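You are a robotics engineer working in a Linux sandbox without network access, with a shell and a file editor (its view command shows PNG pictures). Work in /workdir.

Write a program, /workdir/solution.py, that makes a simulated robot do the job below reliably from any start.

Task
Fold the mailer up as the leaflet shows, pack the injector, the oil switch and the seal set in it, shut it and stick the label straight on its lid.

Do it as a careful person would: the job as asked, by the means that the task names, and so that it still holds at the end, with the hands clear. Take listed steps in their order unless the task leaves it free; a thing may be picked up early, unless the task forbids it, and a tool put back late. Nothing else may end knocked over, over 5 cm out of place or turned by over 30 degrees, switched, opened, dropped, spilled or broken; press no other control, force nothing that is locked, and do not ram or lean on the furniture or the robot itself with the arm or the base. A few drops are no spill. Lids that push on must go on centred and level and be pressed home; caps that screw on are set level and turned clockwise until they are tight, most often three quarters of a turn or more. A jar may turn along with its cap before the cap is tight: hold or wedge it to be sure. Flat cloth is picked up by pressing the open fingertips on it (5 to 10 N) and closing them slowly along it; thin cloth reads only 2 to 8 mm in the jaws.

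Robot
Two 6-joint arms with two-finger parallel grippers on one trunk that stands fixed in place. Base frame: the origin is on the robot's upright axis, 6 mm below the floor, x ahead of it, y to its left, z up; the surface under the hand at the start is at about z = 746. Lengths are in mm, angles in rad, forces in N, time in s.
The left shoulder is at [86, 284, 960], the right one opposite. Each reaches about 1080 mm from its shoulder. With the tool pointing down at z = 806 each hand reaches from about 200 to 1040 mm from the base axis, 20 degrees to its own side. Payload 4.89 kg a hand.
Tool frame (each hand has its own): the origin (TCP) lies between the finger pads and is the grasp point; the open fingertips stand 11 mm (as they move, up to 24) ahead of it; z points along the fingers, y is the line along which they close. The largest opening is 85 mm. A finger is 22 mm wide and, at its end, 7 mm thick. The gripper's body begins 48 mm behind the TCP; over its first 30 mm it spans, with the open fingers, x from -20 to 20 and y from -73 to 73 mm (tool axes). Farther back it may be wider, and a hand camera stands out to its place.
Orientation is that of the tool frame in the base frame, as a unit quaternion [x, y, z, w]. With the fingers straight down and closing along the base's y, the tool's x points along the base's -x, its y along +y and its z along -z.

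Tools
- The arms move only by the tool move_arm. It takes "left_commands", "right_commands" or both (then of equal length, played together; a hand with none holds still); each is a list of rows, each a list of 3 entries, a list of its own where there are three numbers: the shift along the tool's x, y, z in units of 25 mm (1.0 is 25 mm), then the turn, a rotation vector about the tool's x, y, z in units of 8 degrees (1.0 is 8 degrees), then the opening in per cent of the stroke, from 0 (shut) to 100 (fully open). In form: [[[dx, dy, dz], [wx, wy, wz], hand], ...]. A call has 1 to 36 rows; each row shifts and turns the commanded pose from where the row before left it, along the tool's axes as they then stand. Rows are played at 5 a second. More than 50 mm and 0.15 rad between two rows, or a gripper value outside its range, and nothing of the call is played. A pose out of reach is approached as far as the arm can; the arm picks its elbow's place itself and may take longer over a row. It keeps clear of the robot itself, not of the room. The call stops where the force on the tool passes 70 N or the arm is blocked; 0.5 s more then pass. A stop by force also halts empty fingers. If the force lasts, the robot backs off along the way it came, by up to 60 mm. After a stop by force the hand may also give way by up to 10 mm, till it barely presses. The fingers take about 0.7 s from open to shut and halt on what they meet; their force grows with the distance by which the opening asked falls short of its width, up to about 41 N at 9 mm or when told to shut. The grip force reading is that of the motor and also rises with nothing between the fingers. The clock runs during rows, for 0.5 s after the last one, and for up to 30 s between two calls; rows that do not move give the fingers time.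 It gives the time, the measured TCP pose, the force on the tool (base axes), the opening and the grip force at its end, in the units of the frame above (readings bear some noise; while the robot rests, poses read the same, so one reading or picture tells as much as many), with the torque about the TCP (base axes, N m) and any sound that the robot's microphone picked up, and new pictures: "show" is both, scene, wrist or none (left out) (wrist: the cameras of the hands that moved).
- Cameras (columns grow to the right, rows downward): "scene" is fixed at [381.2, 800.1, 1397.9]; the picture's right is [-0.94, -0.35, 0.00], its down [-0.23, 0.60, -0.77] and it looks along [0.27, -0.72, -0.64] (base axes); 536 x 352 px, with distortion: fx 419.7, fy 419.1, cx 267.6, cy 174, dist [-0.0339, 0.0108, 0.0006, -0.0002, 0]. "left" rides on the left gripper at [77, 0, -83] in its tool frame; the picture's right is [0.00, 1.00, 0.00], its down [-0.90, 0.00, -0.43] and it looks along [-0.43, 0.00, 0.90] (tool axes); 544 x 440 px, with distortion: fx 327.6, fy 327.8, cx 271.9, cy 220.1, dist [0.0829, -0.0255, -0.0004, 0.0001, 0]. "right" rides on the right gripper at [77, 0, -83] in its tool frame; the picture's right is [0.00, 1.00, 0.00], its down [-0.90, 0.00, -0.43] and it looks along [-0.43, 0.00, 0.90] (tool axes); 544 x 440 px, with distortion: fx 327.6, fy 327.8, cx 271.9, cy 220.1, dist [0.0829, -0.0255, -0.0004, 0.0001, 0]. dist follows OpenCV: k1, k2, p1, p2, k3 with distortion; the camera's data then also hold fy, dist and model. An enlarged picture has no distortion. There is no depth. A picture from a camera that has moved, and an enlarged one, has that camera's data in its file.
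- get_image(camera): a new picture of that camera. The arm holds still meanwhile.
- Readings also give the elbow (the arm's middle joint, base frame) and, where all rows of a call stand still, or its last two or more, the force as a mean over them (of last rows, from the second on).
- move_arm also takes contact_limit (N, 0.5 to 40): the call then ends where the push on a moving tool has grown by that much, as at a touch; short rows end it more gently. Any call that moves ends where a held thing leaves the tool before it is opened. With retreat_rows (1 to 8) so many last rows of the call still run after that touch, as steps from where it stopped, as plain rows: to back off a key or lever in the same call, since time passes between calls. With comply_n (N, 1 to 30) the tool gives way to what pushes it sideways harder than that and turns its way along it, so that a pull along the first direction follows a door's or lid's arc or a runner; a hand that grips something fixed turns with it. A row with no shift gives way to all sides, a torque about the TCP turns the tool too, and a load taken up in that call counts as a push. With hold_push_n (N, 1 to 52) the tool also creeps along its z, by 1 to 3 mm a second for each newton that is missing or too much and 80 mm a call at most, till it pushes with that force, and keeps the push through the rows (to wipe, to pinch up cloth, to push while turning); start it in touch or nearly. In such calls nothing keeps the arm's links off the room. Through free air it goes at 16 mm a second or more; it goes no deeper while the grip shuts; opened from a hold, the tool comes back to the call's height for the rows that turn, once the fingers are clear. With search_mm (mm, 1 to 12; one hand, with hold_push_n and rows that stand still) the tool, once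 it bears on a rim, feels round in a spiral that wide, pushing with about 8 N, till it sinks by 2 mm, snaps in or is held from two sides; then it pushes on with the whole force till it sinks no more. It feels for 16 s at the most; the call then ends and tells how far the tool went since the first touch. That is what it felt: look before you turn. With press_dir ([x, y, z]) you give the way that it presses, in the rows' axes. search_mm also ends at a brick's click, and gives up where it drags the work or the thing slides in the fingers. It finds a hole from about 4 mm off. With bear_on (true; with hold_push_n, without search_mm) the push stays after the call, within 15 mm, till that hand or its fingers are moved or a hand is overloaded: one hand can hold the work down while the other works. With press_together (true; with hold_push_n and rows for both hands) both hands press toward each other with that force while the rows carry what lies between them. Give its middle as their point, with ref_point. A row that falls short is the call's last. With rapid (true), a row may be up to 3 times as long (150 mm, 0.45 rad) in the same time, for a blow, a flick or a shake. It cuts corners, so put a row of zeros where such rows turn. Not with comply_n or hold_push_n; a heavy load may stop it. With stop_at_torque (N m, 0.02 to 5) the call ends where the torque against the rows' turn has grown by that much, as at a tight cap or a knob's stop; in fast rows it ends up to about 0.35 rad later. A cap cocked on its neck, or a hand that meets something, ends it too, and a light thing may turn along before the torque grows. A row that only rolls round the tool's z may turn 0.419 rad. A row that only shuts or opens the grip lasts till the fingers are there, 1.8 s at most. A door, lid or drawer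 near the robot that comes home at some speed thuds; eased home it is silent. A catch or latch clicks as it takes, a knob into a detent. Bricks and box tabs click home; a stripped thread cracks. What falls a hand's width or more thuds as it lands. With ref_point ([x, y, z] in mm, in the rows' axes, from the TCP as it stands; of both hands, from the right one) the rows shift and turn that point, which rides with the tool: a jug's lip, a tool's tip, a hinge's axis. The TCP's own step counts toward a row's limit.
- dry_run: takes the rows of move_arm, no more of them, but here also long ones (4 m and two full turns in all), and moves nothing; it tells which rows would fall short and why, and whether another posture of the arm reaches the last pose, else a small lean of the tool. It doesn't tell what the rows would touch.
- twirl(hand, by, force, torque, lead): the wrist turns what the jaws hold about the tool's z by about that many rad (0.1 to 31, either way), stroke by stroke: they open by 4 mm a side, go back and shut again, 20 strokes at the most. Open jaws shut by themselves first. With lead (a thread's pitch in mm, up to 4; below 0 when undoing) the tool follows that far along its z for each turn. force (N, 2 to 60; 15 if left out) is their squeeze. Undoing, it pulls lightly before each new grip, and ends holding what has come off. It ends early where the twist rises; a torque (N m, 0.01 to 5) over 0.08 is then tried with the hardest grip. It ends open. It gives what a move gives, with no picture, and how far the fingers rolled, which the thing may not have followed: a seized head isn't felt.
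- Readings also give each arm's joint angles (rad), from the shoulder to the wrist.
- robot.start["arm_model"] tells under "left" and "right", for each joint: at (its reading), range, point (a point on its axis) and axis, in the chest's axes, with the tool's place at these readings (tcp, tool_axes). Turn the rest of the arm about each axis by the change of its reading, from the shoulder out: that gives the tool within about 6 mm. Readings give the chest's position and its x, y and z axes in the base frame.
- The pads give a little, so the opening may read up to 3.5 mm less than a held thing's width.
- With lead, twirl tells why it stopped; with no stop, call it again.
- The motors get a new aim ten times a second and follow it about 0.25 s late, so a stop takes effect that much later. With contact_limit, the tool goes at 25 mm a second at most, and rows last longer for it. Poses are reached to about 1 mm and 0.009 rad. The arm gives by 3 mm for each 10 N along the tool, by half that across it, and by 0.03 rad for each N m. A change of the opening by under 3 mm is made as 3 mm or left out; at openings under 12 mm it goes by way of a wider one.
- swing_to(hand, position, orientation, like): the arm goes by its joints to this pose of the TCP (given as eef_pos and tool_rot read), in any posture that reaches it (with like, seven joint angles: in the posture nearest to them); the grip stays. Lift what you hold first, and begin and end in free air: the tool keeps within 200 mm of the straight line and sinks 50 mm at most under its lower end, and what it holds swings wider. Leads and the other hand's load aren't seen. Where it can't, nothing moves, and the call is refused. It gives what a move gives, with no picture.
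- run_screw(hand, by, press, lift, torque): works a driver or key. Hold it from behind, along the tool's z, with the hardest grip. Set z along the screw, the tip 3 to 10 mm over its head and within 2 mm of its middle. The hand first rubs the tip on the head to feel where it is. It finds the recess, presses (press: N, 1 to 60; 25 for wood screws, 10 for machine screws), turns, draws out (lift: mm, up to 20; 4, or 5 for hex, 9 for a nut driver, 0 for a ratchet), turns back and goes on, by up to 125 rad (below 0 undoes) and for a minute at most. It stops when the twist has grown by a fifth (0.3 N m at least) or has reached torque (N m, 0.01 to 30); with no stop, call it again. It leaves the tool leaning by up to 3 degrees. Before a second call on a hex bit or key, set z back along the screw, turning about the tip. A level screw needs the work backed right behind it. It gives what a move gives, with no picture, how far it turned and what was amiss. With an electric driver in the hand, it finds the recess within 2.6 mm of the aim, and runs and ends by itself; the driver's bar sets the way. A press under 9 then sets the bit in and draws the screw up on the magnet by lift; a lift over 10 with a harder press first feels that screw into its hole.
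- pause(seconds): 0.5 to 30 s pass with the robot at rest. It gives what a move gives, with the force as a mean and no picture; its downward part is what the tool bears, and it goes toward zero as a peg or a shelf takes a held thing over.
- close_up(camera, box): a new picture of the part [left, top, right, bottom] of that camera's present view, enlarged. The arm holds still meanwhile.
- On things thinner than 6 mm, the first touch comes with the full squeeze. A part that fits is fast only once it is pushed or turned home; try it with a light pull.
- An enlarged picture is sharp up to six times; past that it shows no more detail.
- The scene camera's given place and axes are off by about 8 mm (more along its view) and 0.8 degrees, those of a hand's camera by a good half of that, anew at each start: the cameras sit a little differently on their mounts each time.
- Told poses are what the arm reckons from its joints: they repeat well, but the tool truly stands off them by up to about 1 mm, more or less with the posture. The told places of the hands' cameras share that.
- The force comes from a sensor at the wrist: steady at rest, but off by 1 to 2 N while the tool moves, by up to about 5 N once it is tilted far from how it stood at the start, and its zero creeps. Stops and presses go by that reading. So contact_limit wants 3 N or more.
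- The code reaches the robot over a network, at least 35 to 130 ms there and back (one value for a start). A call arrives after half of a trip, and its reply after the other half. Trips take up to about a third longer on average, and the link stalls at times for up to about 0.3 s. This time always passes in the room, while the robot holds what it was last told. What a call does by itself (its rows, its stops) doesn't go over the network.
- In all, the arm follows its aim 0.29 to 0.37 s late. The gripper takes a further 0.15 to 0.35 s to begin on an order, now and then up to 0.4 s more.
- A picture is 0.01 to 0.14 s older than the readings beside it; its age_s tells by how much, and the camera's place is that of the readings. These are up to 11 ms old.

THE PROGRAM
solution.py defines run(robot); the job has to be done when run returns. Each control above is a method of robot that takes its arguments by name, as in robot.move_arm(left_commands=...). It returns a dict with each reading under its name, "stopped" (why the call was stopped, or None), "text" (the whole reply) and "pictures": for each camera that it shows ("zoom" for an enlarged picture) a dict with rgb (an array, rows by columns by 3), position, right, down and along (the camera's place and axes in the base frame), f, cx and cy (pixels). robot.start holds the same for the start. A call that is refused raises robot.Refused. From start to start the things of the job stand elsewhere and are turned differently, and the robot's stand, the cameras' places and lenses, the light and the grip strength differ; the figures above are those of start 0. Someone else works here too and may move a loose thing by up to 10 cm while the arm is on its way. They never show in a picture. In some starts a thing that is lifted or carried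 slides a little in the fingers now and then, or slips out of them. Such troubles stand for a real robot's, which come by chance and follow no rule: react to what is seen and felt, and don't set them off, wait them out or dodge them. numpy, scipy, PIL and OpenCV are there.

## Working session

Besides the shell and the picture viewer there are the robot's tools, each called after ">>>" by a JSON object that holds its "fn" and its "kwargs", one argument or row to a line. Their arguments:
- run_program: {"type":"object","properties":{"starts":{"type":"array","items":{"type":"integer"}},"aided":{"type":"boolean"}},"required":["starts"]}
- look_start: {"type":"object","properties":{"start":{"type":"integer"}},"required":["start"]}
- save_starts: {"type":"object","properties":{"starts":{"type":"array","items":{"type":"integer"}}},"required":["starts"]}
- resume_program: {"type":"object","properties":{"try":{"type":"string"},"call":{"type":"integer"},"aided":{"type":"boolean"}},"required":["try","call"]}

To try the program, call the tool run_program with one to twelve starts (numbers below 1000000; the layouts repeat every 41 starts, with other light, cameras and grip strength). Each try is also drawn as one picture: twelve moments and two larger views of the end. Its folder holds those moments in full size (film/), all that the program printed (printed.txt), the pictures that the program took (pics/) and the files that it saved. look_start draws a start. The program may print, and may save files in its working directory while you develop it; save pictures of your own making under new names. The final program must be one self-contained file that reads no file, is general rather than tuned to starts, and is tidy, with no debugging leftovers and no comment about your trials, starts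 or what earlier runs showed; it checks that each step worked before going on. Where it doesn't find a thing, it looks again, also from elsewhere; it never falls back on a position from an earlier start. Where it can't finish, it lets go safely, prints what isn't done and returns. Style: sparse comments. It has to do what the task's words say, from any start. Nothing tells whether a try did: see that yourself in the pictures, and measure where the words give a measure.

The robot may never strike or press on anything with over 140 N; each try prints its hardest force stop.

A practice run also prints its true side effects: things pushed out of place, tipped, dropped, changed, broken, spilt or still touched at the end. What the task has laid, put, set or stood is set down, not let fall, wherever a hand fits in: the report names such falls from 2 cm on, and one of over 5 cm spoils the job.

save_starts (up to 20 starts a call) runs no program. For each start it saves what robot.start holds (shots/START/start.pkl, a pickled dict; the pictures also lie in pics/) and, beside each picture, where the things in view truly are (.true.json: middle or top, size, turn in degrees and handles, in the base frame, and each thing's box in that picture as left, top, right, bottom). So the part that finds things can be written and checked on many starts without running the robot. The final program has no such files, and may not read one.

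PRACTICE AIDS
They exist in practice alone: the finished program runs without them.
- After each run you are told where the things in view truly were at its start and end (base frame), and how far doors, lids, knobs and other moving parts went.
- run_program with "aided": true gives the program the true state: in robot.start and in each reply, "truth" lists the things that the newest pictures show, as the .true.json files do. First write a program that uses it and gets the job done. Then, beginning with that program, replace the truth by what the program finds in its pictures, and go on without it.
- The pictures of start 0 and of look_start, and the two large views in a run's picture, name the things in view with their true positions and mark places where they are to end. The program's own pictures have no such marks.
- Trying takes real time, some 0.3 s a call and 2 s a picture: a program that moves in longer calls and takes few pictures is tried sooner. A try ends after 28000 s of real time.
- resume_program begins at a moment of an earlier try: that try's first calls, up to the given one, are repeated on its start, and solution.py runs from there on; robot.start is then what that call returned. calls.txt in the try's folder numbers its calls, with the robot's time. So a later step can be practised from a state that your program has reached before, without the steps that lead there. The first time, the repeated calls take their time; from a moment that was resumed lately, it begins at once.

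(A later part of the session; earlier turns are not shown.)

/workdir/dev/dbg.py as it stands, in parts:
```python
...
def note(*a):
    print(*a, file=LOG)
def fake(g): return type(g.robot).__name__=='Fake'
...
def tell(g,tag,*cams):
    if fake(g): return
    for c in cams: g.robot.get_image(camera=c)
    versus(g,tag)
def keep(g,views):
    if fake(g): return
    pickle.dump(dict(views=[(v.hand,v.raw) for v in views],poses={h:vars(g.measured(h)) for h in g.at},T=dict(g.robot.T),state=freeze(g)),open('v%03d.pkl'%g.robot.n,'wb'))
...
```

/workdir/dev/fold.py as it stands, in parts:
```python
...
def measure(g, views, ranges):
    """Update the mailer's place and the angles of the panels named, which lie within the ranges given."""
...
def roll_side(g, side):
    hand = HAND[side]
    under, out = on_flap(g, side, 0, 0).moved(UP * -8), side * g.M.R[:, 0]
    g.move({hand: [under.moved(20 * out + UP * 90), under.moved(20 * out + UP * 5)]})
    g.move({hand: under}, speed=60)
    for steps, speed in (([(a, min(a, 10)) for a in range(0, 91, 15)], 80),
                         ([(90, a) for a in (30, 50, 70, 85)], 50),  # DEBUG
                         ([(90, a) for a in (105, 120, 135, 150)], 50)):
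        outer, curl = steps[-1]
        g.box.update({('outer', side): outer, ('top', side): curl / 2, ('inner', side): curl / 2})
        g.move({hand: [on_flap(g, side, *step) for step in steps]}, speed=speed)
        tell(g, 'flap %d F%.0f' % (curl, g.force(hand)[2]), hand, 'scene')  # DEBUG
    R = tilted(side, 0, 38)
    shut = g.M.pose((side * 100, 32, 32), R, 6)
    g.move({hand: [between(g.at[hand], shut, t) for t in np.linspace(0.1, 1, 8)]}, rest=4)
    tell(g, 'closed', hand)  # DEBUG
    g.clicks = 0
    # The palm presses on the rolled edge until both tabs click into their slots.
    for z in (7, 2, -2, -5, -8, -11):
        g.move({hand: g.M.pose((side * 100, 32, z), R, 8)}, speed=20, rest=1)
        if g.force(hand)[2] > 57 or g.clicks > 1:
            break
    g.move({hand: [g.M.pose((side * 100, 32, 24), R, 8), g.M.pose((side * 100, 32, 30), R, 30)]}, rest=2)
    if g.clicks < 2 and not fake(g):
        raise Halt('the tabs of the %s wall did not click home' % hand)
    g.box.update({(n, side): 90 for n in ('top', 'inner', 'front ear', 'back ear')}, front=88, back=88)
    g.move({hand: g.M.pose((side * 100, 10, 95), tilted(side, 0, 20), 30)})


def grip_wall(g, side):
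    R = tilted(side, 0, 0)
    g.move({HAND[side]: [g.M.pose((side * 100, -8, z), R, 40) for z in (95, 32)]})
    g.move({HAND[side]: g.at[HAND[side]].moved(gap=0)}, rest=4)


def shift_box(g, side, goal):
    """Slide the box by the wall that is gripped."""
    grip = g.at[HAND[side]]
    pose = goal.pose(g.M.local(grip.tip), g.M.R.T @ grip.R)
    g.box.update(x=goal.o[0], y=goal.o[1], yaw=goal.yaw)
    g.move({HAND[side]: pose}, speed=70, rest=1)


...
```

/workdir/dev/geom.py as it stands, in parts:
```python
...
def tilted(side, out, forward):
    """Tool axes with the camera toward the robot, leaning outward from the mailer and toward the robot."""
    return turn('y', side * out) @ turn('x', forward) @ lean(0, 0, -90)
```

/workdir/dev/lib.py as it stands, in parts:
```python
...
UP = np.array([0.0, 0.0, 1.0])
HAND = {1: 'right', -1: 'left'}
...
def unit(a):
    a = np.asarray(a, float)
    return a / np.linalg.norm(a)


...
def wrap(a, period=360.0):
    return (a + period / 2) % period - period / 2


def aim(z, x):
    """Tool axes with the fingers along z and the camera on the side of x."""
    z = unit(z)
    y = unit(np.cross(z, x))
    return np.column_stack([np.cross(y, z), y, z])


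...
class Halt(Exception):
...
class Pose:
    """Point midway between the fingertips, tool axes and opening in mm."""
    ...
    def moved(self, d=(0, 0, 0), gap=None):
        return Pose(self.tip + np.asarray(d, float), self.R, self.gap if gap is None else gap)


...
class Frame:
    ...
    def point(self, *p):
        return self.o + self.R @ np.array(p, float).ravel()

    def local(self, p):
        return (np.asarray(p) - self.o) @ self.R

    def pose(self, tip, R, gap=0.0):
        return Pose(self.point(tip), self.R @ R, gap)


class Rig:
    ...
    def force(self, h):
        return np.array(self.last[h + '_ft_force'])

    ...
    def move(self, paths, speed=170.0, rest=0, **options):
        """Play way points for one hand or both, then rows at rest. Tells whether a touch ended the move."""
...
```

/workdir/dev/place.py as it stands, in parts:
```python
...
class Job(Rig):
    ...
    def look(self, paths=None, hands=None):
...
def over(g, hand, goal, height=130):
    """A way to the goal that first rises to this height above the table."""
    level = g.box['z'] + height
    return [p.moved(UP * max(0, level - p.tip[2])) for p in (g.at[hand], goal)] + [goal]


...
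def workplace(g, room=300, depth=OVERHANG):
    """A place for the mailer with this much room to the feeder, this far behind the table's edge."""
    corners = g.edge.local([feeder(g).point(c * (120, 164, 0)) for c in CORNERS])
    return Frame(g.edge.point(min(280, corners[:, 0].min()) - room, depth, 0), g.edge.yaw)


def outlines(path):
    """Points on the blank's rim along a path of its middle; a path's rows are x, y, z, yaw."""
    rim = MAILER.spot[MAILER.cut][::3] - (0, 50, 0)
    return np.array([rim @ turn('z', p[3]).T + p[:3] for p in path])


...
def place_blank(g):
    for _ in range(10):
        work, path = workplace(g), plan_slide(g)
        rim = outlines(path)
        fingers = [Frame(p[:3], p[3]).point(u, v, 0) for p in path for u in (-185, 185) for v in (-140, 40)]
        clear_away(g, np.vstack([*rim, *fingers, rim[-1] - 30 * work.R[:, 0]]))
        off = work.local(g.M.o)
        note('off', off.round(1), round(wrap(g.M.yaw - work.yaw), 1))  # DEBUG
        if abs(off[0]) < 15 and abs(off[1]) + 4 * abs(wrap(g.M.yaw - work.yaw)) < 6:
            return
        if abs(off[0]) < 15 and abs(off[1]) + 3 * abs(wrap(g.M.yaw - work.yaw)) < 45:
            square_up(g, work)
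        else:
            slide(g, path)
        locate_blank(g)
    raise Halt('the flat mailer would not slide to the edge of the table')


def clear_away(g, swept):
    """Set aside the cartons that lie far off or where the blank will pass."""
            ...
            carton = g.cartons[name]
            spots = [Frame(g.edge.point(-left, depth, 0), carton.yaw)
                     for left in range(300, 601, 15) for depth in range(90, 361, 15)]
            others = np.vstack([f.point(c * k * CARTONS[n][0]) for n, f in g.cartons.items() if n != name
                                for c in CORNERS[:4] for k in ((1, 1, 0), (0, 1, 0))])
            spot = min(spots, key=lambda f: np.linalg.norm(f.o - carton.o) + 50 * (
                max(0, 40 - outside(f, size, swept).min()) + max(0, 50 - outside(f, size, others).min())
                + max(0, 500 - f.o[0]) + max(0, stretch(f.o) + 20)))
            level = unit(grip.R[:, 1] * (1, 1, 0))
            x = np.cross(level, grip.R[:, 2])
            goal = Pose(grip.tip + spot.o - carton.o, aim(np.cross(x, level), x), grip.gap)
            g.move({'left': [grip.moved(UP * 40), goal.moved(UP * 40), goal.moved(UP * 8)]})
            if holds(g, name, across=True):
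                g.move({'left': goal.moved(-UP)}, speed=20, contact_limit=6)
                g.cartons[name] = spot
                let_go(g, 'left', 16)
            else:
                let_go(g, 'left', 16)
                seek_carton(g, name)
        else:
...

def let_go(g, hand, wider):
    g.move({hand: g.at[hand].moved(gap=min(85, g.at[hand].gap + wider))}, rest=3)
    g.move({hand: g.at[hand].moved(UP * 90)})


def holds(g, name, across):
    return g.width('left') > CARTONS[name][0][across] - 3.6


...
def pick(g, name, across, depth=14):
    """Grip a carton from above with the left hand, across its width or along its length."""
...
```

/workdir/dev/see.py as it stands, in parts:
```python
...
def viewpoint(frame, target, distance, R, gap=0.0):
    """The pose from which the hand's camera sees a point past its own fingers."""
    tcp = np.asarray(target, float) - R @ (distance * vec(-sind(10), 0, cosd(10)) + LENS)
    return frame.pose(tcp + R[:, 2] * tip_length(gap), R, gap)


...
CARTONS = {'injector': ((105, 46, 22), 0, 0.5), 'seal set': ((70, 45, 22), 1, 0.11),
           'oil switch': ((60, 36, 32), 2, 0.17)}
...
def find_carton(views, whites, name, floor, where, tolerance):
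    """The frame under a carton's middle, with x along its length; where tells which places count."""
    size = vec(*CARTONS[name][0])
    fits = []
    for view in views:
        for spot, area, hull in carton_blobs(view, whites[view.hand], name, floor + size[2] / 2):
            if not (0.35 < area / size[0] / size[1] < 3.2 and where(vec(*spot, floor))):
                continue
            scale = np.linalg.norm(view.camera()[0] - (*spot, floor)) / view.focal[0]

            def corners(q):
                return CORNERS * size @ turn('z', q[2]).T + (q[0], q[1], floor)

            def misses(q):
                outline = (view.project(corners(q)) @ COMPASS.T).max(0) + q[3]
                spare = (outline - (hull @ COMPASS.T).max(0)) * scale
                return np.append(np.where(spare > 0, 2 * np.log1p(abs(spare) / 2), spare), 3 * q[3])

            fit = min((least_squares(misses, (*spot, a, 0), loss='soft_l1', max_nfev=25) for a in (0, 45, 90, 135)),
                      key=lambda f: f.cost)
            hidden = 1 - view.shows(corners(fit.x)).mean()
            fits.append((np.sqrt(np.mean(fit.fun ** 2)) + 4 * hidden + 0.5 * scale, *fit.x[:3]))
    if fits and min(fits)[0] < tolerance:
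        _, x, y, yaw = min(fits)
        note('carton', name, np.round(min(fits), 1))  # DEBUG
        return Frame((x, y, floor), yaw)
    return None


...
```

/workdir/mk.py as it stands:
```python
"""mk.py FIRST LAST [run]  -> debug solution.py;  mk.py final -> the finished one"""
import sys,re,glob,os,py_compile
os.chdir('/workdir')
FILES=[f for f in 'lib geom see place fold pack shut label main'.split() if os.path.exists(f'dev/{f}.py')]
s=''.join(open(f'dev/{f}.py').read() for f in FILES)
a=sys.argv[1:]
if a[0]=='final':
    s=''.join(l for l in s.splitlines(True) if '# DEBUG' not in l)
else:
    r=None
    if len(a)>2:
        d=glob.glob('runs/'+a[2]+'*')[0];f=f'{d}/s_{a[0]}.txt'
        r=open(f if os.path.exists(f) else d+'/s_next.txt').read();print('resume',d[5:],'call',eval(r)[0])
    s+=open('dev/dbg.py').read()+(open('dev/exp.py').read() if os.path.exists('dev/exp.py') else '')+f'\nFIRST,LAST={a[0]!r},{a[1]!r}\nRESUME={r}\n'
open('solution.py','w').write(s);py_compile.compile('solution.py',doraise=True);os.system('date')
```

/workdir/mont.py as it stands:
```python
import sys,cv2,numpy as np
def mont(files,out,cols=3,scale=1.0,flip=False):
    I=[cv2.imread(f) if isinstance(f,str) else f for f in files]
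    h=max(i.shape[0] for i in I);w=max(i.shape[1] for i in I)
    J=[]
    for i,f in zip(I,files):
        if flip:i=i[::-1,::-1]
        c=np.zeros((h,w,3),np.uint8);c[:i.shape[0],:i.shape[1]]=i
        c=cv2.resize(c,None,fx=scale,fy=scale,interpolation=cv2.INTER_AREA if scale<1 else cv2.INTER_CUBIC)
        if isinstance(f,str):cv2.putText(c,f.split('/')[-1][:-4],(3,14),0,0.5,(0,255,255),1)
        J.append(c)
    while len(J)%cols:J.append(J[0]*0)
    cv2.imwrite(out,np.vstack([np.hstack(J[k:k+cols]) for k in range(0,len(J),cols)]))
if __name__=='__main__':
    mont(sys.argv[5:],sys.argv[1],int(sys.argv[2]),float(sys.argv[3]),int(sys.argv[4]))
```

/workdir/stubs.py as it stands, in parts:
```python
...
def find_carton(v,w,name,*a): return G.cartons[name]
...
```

```bash
cd /workdir; cat off.py stubs.py reach.py; cat hm.sh lg.py; ls runs/033_start21 runs/033_start21/pics | tail -40
```

```text
"""off.py FIRST LAST layouts... : kinematic check of the stages with perfect perception"""
import sys,os,pickle,model,numpy as np
from multiprocessing import Pool
FILES=[f+'.py' for f in 'lib geom see place fold pack shut label main dbg exp'.split() if os.path.exists(f'/workdir/dev/{f}.py')]
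L=pickle.load(open('/workdir/layouts.pkl','rb'))
L[90]={**L[16],'edge':(400,-97)};L[91]={**L[16],'edge':(400,-83)};L[92]={**L[21],'edge':(600,-97)}
L[93]={**L[2],'edge':(400,-97)}
def one(n):
    ns=model.load(*FILES);l=L[n];Frame=ns['Frame'];z=l['z']
    f=model.Fake(ns,pickle.load(open(f'/workdir/shots/{n if n<90 else 16}/start.pkl','rb')),verbose=False);g=f.rig=ns['Job'](f)
    exec(open('/workdir/stubs.py').read(),ns)
    g.box=dict(zip(('x','y','yaw'),l['mailer']),z=z);g.label=dict(zip(('x','y','yaw'),l['label']),z=z+75);g.edge=f.edge=Frame((l['edge'][0],0,z),l['edge'][1])
    g.cartons={k:Frame((*l[k][:2],z),l[k][2]) for k in ns['CARTONS']};ns['G']=g
    F=ns['feeder'](g);P=np.mgrid[-60:61:10,-59:60:9.8,5:76:10].reshape(3,-1).T;P=P[(abs(P[:,0])>55)|(abs(P[:,1])>55)|(P[:,2]>70)]
    f.extra={'feeder':P@F.R.T+F.o,'label':np.mgrid[-55:56:10,-82:-59:7,75:76].reshape(3,-1).T@F.R.T+F.o}
    names=[s.__name__ for _,s in ns['STEPS']];t0=0
    try:
        for i,(_,s) in enumerate(ns['STEPS'][:names.index(sys.argv[2])+1]):
            f.quiet=i<names.index(sys.argv[1])
            s(g)
            if f.quiet:t0=f.t
    except ns['Halt'] as e: print(n,'HALT',e)
    return n,f.issues,f.t-t0
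if __name__=='__main__':
    R=Pool(2).map(one,[int(a) for a in sys.argv[3:]] or list(L))
    model.summary([(n,type('F',(),{'issues':i})) for n,i,t in R],40);print('time',[round(t) for _,_,t in R])
def _look(self,paths=None,hands=None):
    if paths: self.move(paths,speed=200,rest=2)
    return []
Job.look=_look
Sheet.fit=lambda s,start,views,free,*a,**k:{**{k:0.0 for k in free},**start}
Sheet.support=lambda s,*a,**k:np.ones(300)
def find_blank(g,z):
    o=overviews(g);next(o);next(o);return g.box,[]
def card_colour(*a): return None
def find_things(*a): return True
def table_edge(*a): return None
def find_carton(v,w,name,*a): return G.cartons[name]
def holds(*a,**k): return True
_survey=survey
def survey(g):
    z=g.box['z'];_survey(g);g.box['z']=z
STEPS[0]=('',survey)
Sheet.scan=lambda s,st,*a,**k:st
"""ok(hand, fn(g)->[poses]) : which extreme workplaces fail"""
import model,numpy as np,pickle,os
ns=model.load(*[f+'.py' for f in 'lib geom see place fold pack shut label'.split() if os.path.exists(f'/workdir/dev/{f}.py')]);globals().update(ns)
W=[]
L=pickle.load(open('/workdir/layouts.pkl','rb'))
class G: pass
for n,l in L.items():
    g=G();g.label=dict(zip(('x','y','yaw'),l['label']),z=l['z']+75);g.edge=Frame((l['edge'][0],0,l['z']),l['edge'][1]);g.M=workplace(g);g.n=n;g.box={};W.append(g)
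X=[]
for x,yaw,y,z in ((400,-83,0,731),(400,-97,0,750),(400,-83,150,731),(400,-97,150,750),(600,-97,150,731),(600,-83,150,750),(600,-83,0,750)):
    g=G();g.edge=Frame((x,0,z),yaw);g.M=Frame(g.edge.point(-y,OVERHANG,0),yaw);g.n='%d/%d/%d'%(x,-yaw,y);g.box={};X.append(g)
def ok(hand,fn,S=X):
    out=''
    for g in S:
        a=model.Arm(hand);P=fn(g);h=Pose(g.M.point(0,50,200),DOWN,0)
        for t in (0,.5): q=between(h,P[0],t);a.ik(q.tcp,q.R)
        out+='.' if all(model.feasible(a,p) for p in P) else 'X'
    return out
#!/bin/bash
cd /workdir; python3 mont.py /tmp/a.png ${1:-4} ${2:-0.6} 0 $(ls $(ls -d runs/* | tail -1)/pics/*.png | tail -${3:-12})
"""lg.py regex [runprefix]: grep the logs of the newest run"""
import sys,glob,re,os
os.chdir('/workdir');p=sys.argv[2] if len(sys.argv)>2 else sorted(glob.glob('runs/*'))[-1][5:8]
for d in sorted(glob.glob(f'runs/{p}*'),key=lambda d:int(d.split('start')[1])):
    print('==',d[5:]);t=open(d+'/log.txt').read()
    for l in t.split('CRASH')[0].splitlines():
        if re.search(sys.argv[1]+'|HALT',l):print(l[:190])
    if 'CRASH' in t:print(t[t.index('CRASH'):][:1500])
film.png
log.txt
pics
printed.txt
s_left_ears.txt
s_left_wall.txt
s_next.txt
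solution.py
v145.pkl
v159.pkl

runs/033_start21/pics:
183_left.json
183_left.png
188_left.json
188_left.png
195_left.json
195_left.png
199_left.json
199_left.png
203_left.json
203_left.png
205_scene.json
205_scene.png
207_left.json
207_left.png
208_scene.json
208_scene.png
211_left.json
211_left.png
212_scene.json
212_scene.png
214_left.json
214_left.png
218_scene.json
218_scene.png
219_left.json
219_left.png
220_right.json
220_right.png
```

View /workdir/start0/pics/000_scene.png

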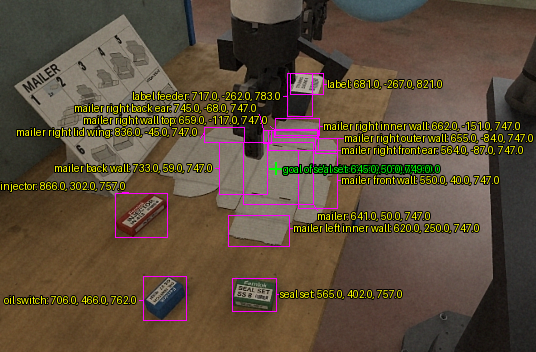

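```bash
cd /workdir && ./hm.sh 3 0.9 3; cat model.py; python3 -c "
import pprint;n,s=eval(open('runs/033_start21/s_next.txt').read());print({k:(round(v,1)) for k,v in s['box'].items()});print(s['edge'],s['label'],s['cartons'])"; tail -3 runs/033_start21/log.txt
```

```text
"""Offline kinematics and clearance checks."""
import pickle,os,sys,re
import numpy as np,cv2
from scipy.spatial.transform import Rotation as Rot
def load(*files):
    ns={}
    cwd=os.getcwd(); os.chdir('/tmp')
    exec(compile(''.join(open('/workdir/dev/'+f).read() for f in files),'sol','exec'),ns); os.chdir(cwd)
    return ns
START=pickle.load(open('/workdir/shots/0/start.pkl','rb'))
IDX=[0,1,3,4,5,6]
def rod(a,t):
    K=np.array([[0,-a[2],a[1]],[a[2],0,-a[0]],[-a[1],a[0],0]]);return np.eye(3)+np.sin(t)*K+(1-np.cos(t))*K@K
class Arm:
    def __init__(s,h):
        m=START['arm_model'][h]; s.q0=np.array(m['at'])[IDX]; s.rng=np.array(m['range'])[IDX]
        s.P=np.array(m['point'])[IDX]+[0,0,960]; s.A=np.array(m['axis'])[IDX]; s.A/=np.linalg.norm(s.A,axis=1)[:,None]
        s.tcp=np.array(m['tcp'])+[0,0,960]; s.R=np.array(m['tool_axes']).T; s.q=s.q0.copy(); s.rng[2,1]=np.radians(159)
    def fk(s,q):
        R=np.eye(3);t=np.zeros(3);P=[];A=[]
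        for p,a,d in zip(s.P,s.A,q-s.q0):
            P.append(R@p+t);A.append(R@a);r=rod(a,d);t=t+R@(p-r@p);R=R@r
        return R@s.tcp+t,R@s.R,np.array(P),np.array(A)
    def ik(s,p,R):
        q=s.q.copy()
        for i in range(30):
            t,r,P,A=s.fk(q);e=np.r_[(p-t)/300,Rot.from_matrix(R@r.T).as_rotvec()]
            if np.abs(e).max()<1e-4:break
            J=np.vstack([np.cross(A,t-P).T/300,A.T]);d=np.linalg.solve(J.T@J+1e-4*np.eye(6),J.T@e)
            q=np.clip(q+d/max(1,np.abs(d).max()/.3),s.rng[:,0],s.rng[:,1])
        s.q=q;return np.abs(e).max()*300
    def capsules(s):
        t,r,P,A=s.fk(s.q);z=r[:,2]
        lat=P[4]-P[3];lat/=np.linalg.norm(lat);wc=t-z*242;ax=wc-P[4];ax/=np.linalg.norm(ax)
        return {'upper':(P[1],P[2]+lat*131,58),'fore':(P[2],P[3],42),'w1':(P[3]-lat*15,P[4],42),'w2':(P[4]-ax*15,wc,42),'w3':(wc-z*15,t-z*141,40)}
def tipl(g): return np.sqrt(57.5**2-(g/2-5.5)**2)-33
def box(P,lo,hi):
    lo,hi=np.array(lo),np.array(hi);d=np.abs(P-(lo+hi)/2)-(hi-lo)/2
    return np.linalg.norm(np.maximum(d,0),axis=1)+np.minimum(d.max(1),0)
def seg(P,a,b):
    a,b=np.array(a,float),np.array(b,float);t=np.clip((P-a)@(b-a)/((b-a)@(b-a)),0,1);return np.linalg.norm(P-a-t[:,None]*(b-a),axis=1)
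def ext(d2,d1): return np.hypot(np.maximum(d2,0),np.maximum(d1,0))+np.minimum(np.maximum(d1,d2),0)
def grip_sdf(P,gap):
    Q=P.copy();Q[:,1]=np.abs(Q[:,1]);h=gap/2;z=tipl(gap);X=np.abs(P[:,0])
    return {'pad':ext(box(Q[:,[0,2]],(-6,z-33),(6,z-5))-5,np.abs(Q[:,1]-h-3.65)-3.65),'backing':box(Q,(-7,h+7,z-40),(7,h+14,z-7.5)),
     'knuckle':ext(seg(Q[:,1:],(h+8,z-45),(h+27,z-52))-6.5,X-13.5),
     'link':np.minimum(ext(seg(Q[:,1:],(h+8,z-50),(13,-78))-6.5,X-19.5),ext(seg(Q[:,1:],(h+27,z-52),(59+3*gap/85,-72-22*gap/85))-6.5,X-16)),
     'palm':np.minimum(box(Q,(-21,-44,-105),(21,44,-70)),box(Q,(-21,-20,-70),(21,20,-49))),
     'body':ext(np.hypot(P[:,0],P[:,1])-38,np.abs(P[:,2]+150)-47),
     'cam':box(Q,(62,-21,-125),(102,21,-86)),'sbox':box(Q,(-58,-16,-130),(-34,16,-88))}
_c={}
def grip_cloud(gap):
    k=int(round(gap/5))*5
    if k not in _c:
        G=np.mgrid[-60:106:5,-80:81:5,-200:26:5].reshape(3,-1).T.astype(float)
        d=np.min(list(grip_sdf(G,k).values()),0);_c[k]=G[(d<0.5)&(d>-4.5)][::2]
    return _c[k]
def panel_clouds(ns):
    out={}
    for n,(_,_,_,poly) in ns['PANELS'].items():
        p=np.array(poly,'f4');pts=[a+(b-a)*t for a,b in zip(p,np.roll(p,-1,0)) for t in np.arange(0,1,3/max(3,np.linalg.norm(b-a)))]
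        pts+=[(x,y) for x in np.arange(p[:,0].min(),p[:,0].max(),7) for y in np.arange(p[:,1].min(),p[:,1].max(),7) if cv2.pointPolygonTest(p,(float(x),float(y)),False)>0]
        out[n]=np.c_[np.array(pts),np.full(len(pts),1.5)]
    return out
class Fake:
    """Plays rows kinematically and reports reach, arm-arm, table and mailer clearances."""
    class Refused(Exception): pass
    def __init__(s,ns,start=START,near=4,verbose=True):
        s.ns=ns;s.start=start;s.arm={h:Arm(h) for h in ('left','right')};s.t=0;s.near=near;s.verbose=verbose
        s.p={h:np.array(start[h+'_eef_pos']) for h in s.arm};s.R={h:Rot.from_quat(start[h+'_tool_rot']).as_matrix() for h in s.arm};s.g={h:85. for h in s.arm}
        s.clouds=panel_clouds(ns);s.rig=None;s.extra={};s.issues=[]
        for h in s.arm:s.arm[h].ik(s.p[h],s.R[h])
    def reply(s):
        r={'stopped':None,'text':'time_s','time_s':s.t}
        for h in s.arm: r.update({h+'_eef_pos':s.p[h].tolist(),h+'_tool_rot':Rot.from_matrix(s.R[h]).as_quat().tolist(),h+'_ft_force':[0,0,10],h+'_grip_width':s.g[h],h+'_joint angles':np.insert(s.arm[h].q,2,0).tolist()})
        return r
    def get_image(s,**k): return {}
    close_up=get_image
    def pause(s,**k): return s.reply()
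    def move_arm(s,left_commands=None,right_commands=None,**k):
        cmd={h:c for h,c in (('left',left_commands),('right',right_commands)) if c};W={}
        def low(key,d,lim):
            if d<lim and d<W.get(key,(1e9,))[0]:W[key]=(d,i)
        M=M1=s.rig.M;M0=getattr(s,'M0',M);s.M0=M;ang={k:v for k,v in s.rig.box.items() if k in s.clouds}
        cl=dict(s.extra);old=getattr(s,'old',ang);s.old=dict(ang)
        N=len(next(iter(cmd.values())))
        NM=max([i+1 for c in cmd.values() for i,r in enumerate(c) if np.abs(r[0]).max()>1e-9]+[1])
        for i in range(min(N,NM+1)):
            if not s.quiet and (i==0 or old!=ang or (M0.o!=M1.o).any()):
                tt=min(1,(i+1)/NM);M=s.ns['Frame'](M0.o+tt*(M1.o-M0.o),M0.yaw+tt*s.ns['wrap'](M1.yaw-M0.yaw)) if np.linalg.norm(M1.o-M0.o)<300 and ang else M1;an={n:old.get(n,0)*(1-tt)+tt*ang.get(n,0) for n in s.clouds}
                for n,c in s.clouds.items():
                    R,t=s.ns['panel_frame'](n,an);cl[n]=(c@R.T+t)@M.R.T+M.o
            for h,c in cmd.items():
                d,w,g=c[i];d=np.array(d)*25;w=np.radians(np.array(w)*8)
                assert np.linalg.norm(d)<=50 and np.linalg.norm(w)<=.15,(d,w)
                s.p[h]=s.p[h]+s.R[h]@d;s.R[h]=s.R[h]@Rot.from_rotvec(w).as_matrix();s.g[h]=g*.85
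                a=s.arm[h];e=a.ik(s.p[h],s.R[h]);low(h[0]+' REACH',-e,-1)
                if s.quiet: continue
                mg=np.minimum(a.q-a.rng[:,0],a.rng[:,1]-a.q);low(h[0]+' JOINT%d'%mg.argmin(),np.degrees(mg.min()),4)
                P=a.fk(a.q)[2];low(h[0]+' SHOULDER',min(min(seg(np.linspace(p,q,6),P[0]-[0,0,160],P[0]).min(),seg(np.linspace(p,q,6),P[0],P[1]).min())-r for k,(p,q,r) in a.capsules().items() if k[0]=='w')-125,8)
                low(h[0]+' SING',np.degrees(abs(np.arcsin(np.sin(a.q[4])))),15)
                for n,c in cl.items():
                    L=(c-s.p[h])@s.R[h];L=L[(np.abs(L[:,:2]).max(1)<115)&(L[:,2]<35)&(L[:,2]>-210)]
                    if len(L):
                        D={k:v.min()-1.5 for k,v in grip_sdf(L,s.g[h]).items()}
                        nm=n if isinstance(n,str) else n[0]+'+-'[n[1]<0]
                        low(h[0]+' tip/'+nm,min(D.pop('pad'),D.pop('backing')),s.near or 10)
                        k2=min(D,key=D.get);low(h[0]+' '+k2.upper()+'/'+nm,D[k2],s.near or 10)
                allc=np.vstack(list(cl.values()))[::3]
                for k2,(p,q,r) in a.capsules().items(): low(h[0]+' '+k2.upper()+'/things',seg(allc,p,q).min()-r,15)
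                if M is not None:
                    G=grip_cloud(s.g[h]);G=G[G[:,2]<-15]@s.R[h].T+s.p[h];G=G[s.edge.local(G)[:,1]>0]
                    if len(G):low(h[0]+' TABLE',G[:,2].min()-M.o[2],8)
                for k2,(p,q,r) in a.capsules().items():
                    pts=np.linspace(p,q,8);E=s.edge.local(pts);low(h[0]+' %s/TABLE'%k2,np.hypot(np.minimum(E[:,1],0),np.maximum(E[:,2],0)).min()-r,20)
                    if k2!='upper': low(h[0]+' %s/TRUNK'%k2,min(box(pts,(-130,-520,700),(150,520,800)).min(),seg(pts,(0,0,700),(0,0,1600)).min()-30)-r-35,10)
            if s.quiet: continue
            C={h:s.arm[h].capsules() for h in s.arm}
            for h,o in (('left','right'),('right','left')):
                G=grip_cloud(s.g[h])@s.R[h].T+s.p[h]
                for k2,(p,q,r) in C[o].items():
                    low('ARMS',seg(G,p,q).min()-r,25)
                    for k3,(p3,q3,r3) in C[h].items(): low('ARMS',seg(np.linspace(p3,q3,12),p,q).min()-r-r3,25)
            if np.linalg.norm(s.p['left']-s.p['right'])<330: low('HANDS',np.min(list(grip_sdf((G-s.p['left'])@s.R['left'],s.g['left']).values())),20)
        s.t+=N/5+.6
        f=sys._getframe(1);where=[]
        while f and len(where)<2:
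            if f.f_code.co_filename=='sol' and f.f_code.co_name not in('move','look'):where.append('%s:%d'%(f.f_code.co_name,f.f_lineno-f.f_code.co_firstlineno))
            f=f.f_back
        if not os.environ.get('TIP'): W={k:v for k,v in W.items() if ' tip/' not in k}
        if W and not s.quiet:
            s.issues.append((where,W))
            if s.verbose:print('<'.join(where),'(%d)'%N,'; '.join('%s %.0f@%d'%(k,*v) for k,v in W.items()))
        return s.reply()
def summary(fakes,top=25):
    A={}
    for tag,f in fakes:
        for where,W in f.issues:
            for k,v in W.items():
                a=A.setdefault('<'.join(where),{}).setdefault(k,[1e9,None,set()]);a[2].add(tag)
                if v[0]<a[0]:a[0],a[1]=v[0],tag
    for w,D in list(A.items())[:top]:
        D={k:a for k,a in D.items() if not re.search(os.environ.get('SKIP','^$'),w+' '+k)}
        if D: print((w+' '+'; '.join('%s %.0f'%(k,a[0])+(' x%d@%s'%(len(a[2]),a[1]) if len(a[2])<len(fakes) else '') for k,a in D.items()))[:230])
def things(s):
    import json
    return {t['name']:t for c in ('scene','left','right') for t in json.load(open(f'/workdir/shots/{s}/pics/000_{c}.true.json'))['things']}
def feasible(a,pose):
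    e=a.ik(pose.tcp,pose.R);P=a.fk(a.q)[2];C=a.capsules()
    if e>1: return False
    for k,(p,q,r) in C.items():
        pts=np.linspace(p,q,8)
        if k[0]=='w' and min(seg(pts,P[0]-[0,0,160],P[0]).min(),seg(pts,P[0],P[1]).min())-r<125: return False
        if k!='upper' and box(pts,(-130,-520,700),(150,520,800)).min()-r<35: return False
    return True
{'x': 620.5, 'y': -49.6, 'z': 733.1, 'yaw': -84.2, 'back': 88, 'lid': 1.7, 'tuck': 1.6, ('wing', 1): -0.2, ('wing', -1): 1.2, ('back ear', 1): 90.0, ('back ear', -1): 90, 'front': 88, ('front ear', 1): 90.0, ('front ear', -1): 90, ('outer', 1): 88.6, ('top', 1): 90.0, ('inner', 1): 90.0, ('outer', -1): 90, ('top', -1): 90, ('inner', -1): 90}
('Frame', [600.9692842529728, 0.6063377830976757, 733.0942495880545], -83.90000000000008) {'x': 800.1016363615695, 'y': -288.8925983115939, 'z': 809.1285701726288, 'yaw': -69.33918524405402} {'injector': ('Frame', [880.9651431253848, 349.70625751701516, 733.0942495880545], -52.11940262838847), 'seal set': ('Frame', [693.761918889825, 402.7437856254388, 733.0942495880545], 123.50557633102117), 'oil switch': ('Frame', [911.1121120396222, 486.31347832408335, 733.0942495880545], 34.17384019947247)}
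t=367.3 | l -100,10,96 e 0,0,1 F 1,0,0 g 29.5
DONE 176 t=367
SEE end err -0.3,2.6,0.4 0.2d t0 | Linner=99 Ltop=81 Rinner=97 Rtop=83
```

View /tmp/a.png

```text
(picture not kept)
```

```bash
cd /workdir && python3 - <<'E'
import re
p=open('dev/place.py').read()
p=p.replace("""            level = unit(grip.R[:, 1] * (1, 1, 0))
            x = np.cross(level, grip.R[:, 2])
            goal = Pose(grip.tip + spot.o - carton.o, aim(np.cross(x, level), x), grip.gap)
""","""            goal = setting(grip, carton, spot)
""")
p=p.replace('''def let_go(g, hand, wider):''','''def setting(grip, carton, spot):
    """The hand's pose when the carton that it grips lies on a spot."""
    level = unit(grip.R[:, 1] * (1, 1, 0))
    x = np.cross(level, grip.R[:, 2])
    return spot.pose(carton.local(grip.tip), carton.R.T @ aim(np.cross(x, level), x), grip.gap)


def let_go(g, hand, wider):''')
p=p.replace('''def outlines(path):''','''def bench(g):
    """Where the folded box is packed and shut."""
    return workplace(g, 230, np.clip(620 - g.edge.o[0], 85, 210))


def outlines(path):''')
p=p.replace("""        clear_away(g, np.vstack([*rim, *fingers, rim[-1] - 30 * work.R[:, 0]]))""",
"""        later = [bench(g).point(u, v, 0) for u in range(-250, 200, 30) for v in range(-80, 161, 30)]
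        clear_away(g, np.vstack([*rim, *fingers, *later, rim[-1] - 30 * work.R[:, 0]]))""")
open('dev/place.py','w').write(p)
f=open('dev/fold.py').read()
f=f.replace("""                         ([(90, a) for a in (30, 50, 70, 85)], 50),  # DEBUG
                         ([(90, a) for a in (105, 120, 135, 150)], 50)):""","""                         ([(90, a) for a in (30, 50, 70, 85, 105, 120, 135, 150)], 50)):""")
f=f.replace("""        if g.force(hand)[2] > 57 or g.clicks > 1:""","""        if g.force(hand)[2] > (38 if g.clicks > 1 else 57):""")
f=f.replace("""    if g.clicks < 2 and not fake(g):""","""    g.clicks += 2 * fake(g)  # DEBUG
    if g.clicks < 2:""")
open('dev/fold.py','w').write(f)
E
cat > dev/pack.py <<'E'


# name: (where it is set down in the box, its turn there, whether it is gripped across its width)
STOWAGE = {'injector': ((-25, -2), 0, True), 'oil switch': ((56, -10), 90, True), 'seal set': ((-22, -20), 0, False)}
INJECTOR_ROW = 29.0


def in_box(g, p):
    return (abs(g.M.local(p)[:2]) < (92, 58)).all()


def inspect(g, side):
    """Look into the open box: update its place and return the cartons that lie in it."""
    hand = HAND[side]
    views = g.look({hand: over(g, hand, viewpoint(g.M, (side * 15, 0, 20), 330, tilted(side, 24, 5)), 100)})
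    measure(g, views, {})
    found = {name: find_carton(views, g.whites, name, g.box['z'] + 3, lambda p: in_box(g, p), 9) for name in CARTONS}
    for n, f in found.items(): carton_note(g, n, f)  # DEBUG
    return {name: frame for name, frame in found.items() if frame}


def put_in(g, name):
    (u, v), yaw, across = STOWAGE[name]
    grip, M = pick(g, name, across, depth=11), g.M
    goal = max((setting(grip, g.cartons[name], Frame(M.point(u, v, 3), M.yaw + yaw + k)) for k in (0, 180)),
               key=lambda p: p.R[:, 0] @ M.R @ (-1, -1, 0))

    def at(u_now, v_now, height):
        return goal.moved(M.R @ (u_now - u, v_now - v, height))

    lane = min(v, -18)
    views = g.look({'left': [grip.moved(UP * 42), at(-240, lane, 40), at(-180, lane, 74)]})
    seen = find_carton(views, g.whites, name, M.o[2] + 77, lambda p: np.linalg.norm(p - g.at['left'].tip) < 45, 6)
    carton_note(g, name, seen)  # DEBUG
    if seen:
        slid = (seen.o - M.point(-180, lane, 77)) @ goal.R[:, 0]
        goal = goal.moved(-slid * goal.R[:, 0] * (abs(slid) > 2.5))
    if holds(g, name, across):
        g.move({'left': [at(u, lane, 74), at(u, lane, 42)]}, speed=120)
    if holds(g, name, across):
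        g.move({'left': [at(u, v, 26), at(u, v, -3)]}, speed=25, contact_limit=6)
        tell(g, 'down', 'left', 'right')  # DEBUG
    g.move({'left': g.at['left'].moved(UP, gap=grip.gap + 11)}, rest=3)
    here = M.local(g.at['left'].tip)
    g.move({'left': [g.at['left'].moved(M.R @ d) for d in ((0, 0, 22), (0, lane - here[1], 45), (0, lane - here[1], 85))]})


def push_back(g, injector):
    """Push the injector toward the back wall with two fingers."""
    (u, v, _), R = g.M.local(injector.o), tilted(-1, 9, 0)
    u, start, end = np.clip(u, -30, 0), max(v - 40, -41), INJECTOR_ROW - 34
    g.move({'left': [g.M.pose((u, start, z), R, 32) for z in (100, 36)]})
    if not g.move({'left': g.M.pose((u, start, 12), R, 32)}, speed=25, contact_limit=6):
        g.move({'left': g.M.pose((u, end, 12), R, 32)}, speed=30, rest=1)
    g.move({'left': [g.at['left'].moved(g.M.R @ (0, -2, 25)), g.M.pose((u, -25, 100), R, 32)]})


def pack(g):
    shift_box(g, 1, bench(g))
    packed = inspect(g, -1)
    for name in STOWAGE:
        for _ in range(4):
            if name not in packed:
                put_in(g, name)
            elif name == 'injector' and g.M.local(packed[name].o)[1] < INJECTOR_ROW - 4:
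                push_back(g, packed[name])
            else:
                break
            packed = inspect(g, -1)
        if name not in packed:
            raise Halt('the %s is not in the box' % name)
        if name == 'injector':
            let_go(g, 'right', 30)
            g.move({'right': g.M.pose((220, -20, 200), tilted(1, 24, 5))})
E
cat > dev/main.py <<'E'


STEPS = [('finding the things', survey), ('laying out the mailer', place_blank), ('raising the back wall', raise_back),
         ('raising the front wall', raise_front), ('rolling in the right wall', right_wall),
         ('', left_ears), ('rolling in the left wall', left_wall), ('packing the cartons', pack)]
E
python3 - <<'E'
p=open('/workdir/dev/dbg.py').read()
p=p.replace("def keep(g,views):","""def carton_note(g,name,f):
    if fake(g): return
    t=g.robot.T.get(name); fm=lambda o,y:'%.1f,%.1f,%.0f %.0fd'%(*g.M.local(o),wrap(y-g.M.yaw,180))
    if f or (t and in_box(g,t['centre'])): note('CART',name,fm(f.o,f.yaw) if f else None,'/',fm(t['centre'],t['yaw'])+' t%d'%t['tilt'] if t else '')
def keep(g,views):""")
open('/workdir/dev/dbg.py','w').write(p)
p=open('/workdir/dev/see.py').read()
p=p.replace("        note('carton', name, np.round(min(fits), 1))  # DEBUG\n","        note('tcarton', name, np.round(min(fits), 1))  # DEBUG\n")
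open('/workdir/dev/see.py','w').write(p)
p=open('/workdir/stubs.py').read()
p=p.replace("def find_carton(v,w,name,*a): return G.cartons[name]","def find_carton(v,w,name,floor,where,*a): return G.cartons[name] if where(G.cartons[name].o) else None")
p+='''
_put=put_in
def put_in(g,name):
    _put(g,name);g.cartons[name]=Frame(g.M.point(*STOWAGE[name][0],3),g.M.yaw+STOWAGE[name][1])
_pb=push_back
def push_back(g,f):
    _pb(g,f);g.cartons['injector']=Frame(g.M.point(-25,29,3),g.M.yaw)
'''
open('/workdir/stubs.py','w').write(p)
E
time python3 off.py pack pack 0 2 16 21 90 91 92
```

```text
put_in:19<pack:6 l LINK/lid -1; HANDS 2; l LINK/outer+ 4 x1@0; l KNUCKLE/top+ 1; l KNUCKLE/inner+ 1; l KNUCKLE/outer+ 3 x6@2
put_in:21<pack:6 l KNUCKLE/front 1; l LINK/lid -1; HANDS 2; l KNUCKLE/outer+ 3; l KNUCKLE/top+ 0; l KNUCKLE/inner+ 0; l KNUCKLE/top- 1 x5@21; l LINK/inner- 1 x1@0; l KNUCKLE/inner- 1 x6@90; l LINK/top- 1 x2@90
put_in:23<pack:6 l LINK/lid -0; HANDS 12
push_back:4<pack:8 HANDS 14
push_back:5<pack:8 HANDS 11; l LINK/front 1
push_back:6<pack:8 HANDS 11
push_back:7<pack:8 HANDS 13
time [90, 87, 86, 84, 85, 86, 84]
real	0m12.763s
user	0m22.351s
sys	0m0.275s
```

```bash
cd /workdir && cat > dev/pack.py <<'E'


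# name: (where it is set down in the box, its turn there, whether it is gripped across its width)
STOWAGE = {'injector': ((-25, -1), 0, True), 'oil switch': ((54, -12), 90, True), 'seal set': ((-20, -20), 0, False)}
INJECTOR_ROW = 29.0


def in_box(g, p):
    return (abs(g.M.local(p)[:2]) < (92, 58)).all()


def lookout(g, side):
    return viewpoint(g.M, (side * 25, -5, 35), 380, tilted(side, 32, 5))


def inspect(g):
    """Look into the open box: update its place and return the cartons that lie in it."""
    views = g.look({HAND[s]: over(g, HAND[s], lookout(g, s), 100) for s in HAND})
    measure(g, views, {})
    found = {name: find_carton(views, g.whites, name, g.box['z'] + 3, lambda p: in_box(g, p), 9) for name in CARTONS}
    for n, f in found.items(): carton_note(g, n, f)  # DEBUG
    return {name: frame for name, frame in found.items() if frame}


def put_in(g, name):
    (u, v), yaw, across = STOWAGE[name]
    grip, lane, slid = pick(g, name, across, depth=11), min(v, -18), 0.0

    def at(*place):
        pose = max((setting(grip, g.cartons[name], Frame(g.M.point(place), g.M.yaw + yaw + k)) for k in (0, 180)),
                   key=lambda p: p.R[:, 0] @ g.M.R @ (-1, -1, 0))
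        return pose.moved(-slid * pose.R[:, 0])

    gate = g.M.point(-180, lane, 77)
    own, other = g.look({'left': [grip.moved(UP * 42), at(-240, lane, 43), at(-180, lane, 77)]}, ('left', 'right'))
    seen = find_carton([own], g.whites, name, gate[2], lambda p: np.linalg.norm(p - gate) < 40, 7)
    carton_note(g, name, seen)  # DEBUG
    if seen and np.linalg.norm(seen.o - gate) > 3:
        slid = (seen.o - gate) @ g.at['left'].R[:, 0]
    measure(g, [other], {})
    if holds(g, name, across):
        g.move({'left': [at(u, lane, 77), at(u, lane, 45)]}, speed=120)
    if holds(g, name, across):
        g.move({'left': [at(u, v, 29), at(u, v, 0)]}, speed=25, contact_limit=6)
        tell(g, 'down', 'left', 'right')  # DEBUG
    g.move({'left': g.at['left'].moved(UP, gap=grip.gap + 11)}, rest=3)
    forward = lane - g.M.local(g.at['left'].tip)[1]
    g.move({'left': [g.at['left'].moved(g.M.R @ d) for d in ((0, 0, 22), (0, forward, 45), (0, forward, 85))]})


def push_back(g, injector):
    """Push the injector toward the back wall with two fingers."""
    (u, v, _), R = g.M.local(injector.o), tilted(-1, 9, 0)
    u, start, end = np.clip(u, -30, -20), max(v - 40, -41), INJECTOR_ROW - 34
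    g.move({'left': g.M.pose((u, start, 100), R, 32)})
    grip_wall(g, 1)
    g.move({'left': g.M.pose((u, start, 36), R, 32)})
    if not g.move({'left': g.M.pose((u, start, 12), R, 32)}, speed=25, contact_limit=6):
        g.move({'left': g.M.pose((u, end, 12), R, 32)}, speed=30, rest=1)
    g.move({'left': [g.at['left'].moved(g.M.R @ (0, -2, 25)), g.M.pose((u, -25, 100), R, 32)]})
    let_go(g, 'right', 30)


def pack(g):
    shift_box(g, 1, bench(g))
    let_go(g, 'right', 30)
    packed = inspect(g)
    for name in STOWAGE:
        for _ in range(4):
            if name not in packed:
                put_in(g, name)
            elif name == 'injector' and g.M.local(packed[name].o)[1] < INJECTOR_ROW - 4:
                push_back(g, packed[name])
            else:
                break
            packed = inspect(g)
        if name not in packed:
            raise Halt('the %s is not in the box' % name)
E
python3 - <<'E'
p=open('/workdir/dev/pack.py').read()
p=p.replace("def pack(g):\n","def pack(g):\n    g.move({'left': lookout(g, -1)})\n")
open('/workdir/dev/pack.py','w').write(p)
E
time python3 off.py pack pack 0 2 16 21 90 91 92; python3 mk.py pack pack 033
```

```text
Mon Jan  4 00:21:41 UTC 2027
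resume 033_start21 call 176multiprocessing.pool.RemoteTraceback: 
"""
Traceback (most recent call last):
  File "/workdir/off.py", line 20, in one
    s(g)
    ~^^^
  File "sol", line 1180, in pack
  File "<string>", line 22, in put_in
  File "sol", line 1143, in put_in
ValueError: not enough values to unpack (expected 2, got 0)
"""

The above exception was the direct cause of the following exception:

Traceback (most recent call last):
  File "/workdir/off.py", line 25, in <module>
    R=Pool(2).map(one,[int(a) for a in sys.argv[3:]] or list(L))
ValueError: not enough values to unpack (expected 2, got 0)

real	0m7.024s
user	0m12.518s
sys	0m0.187s
```

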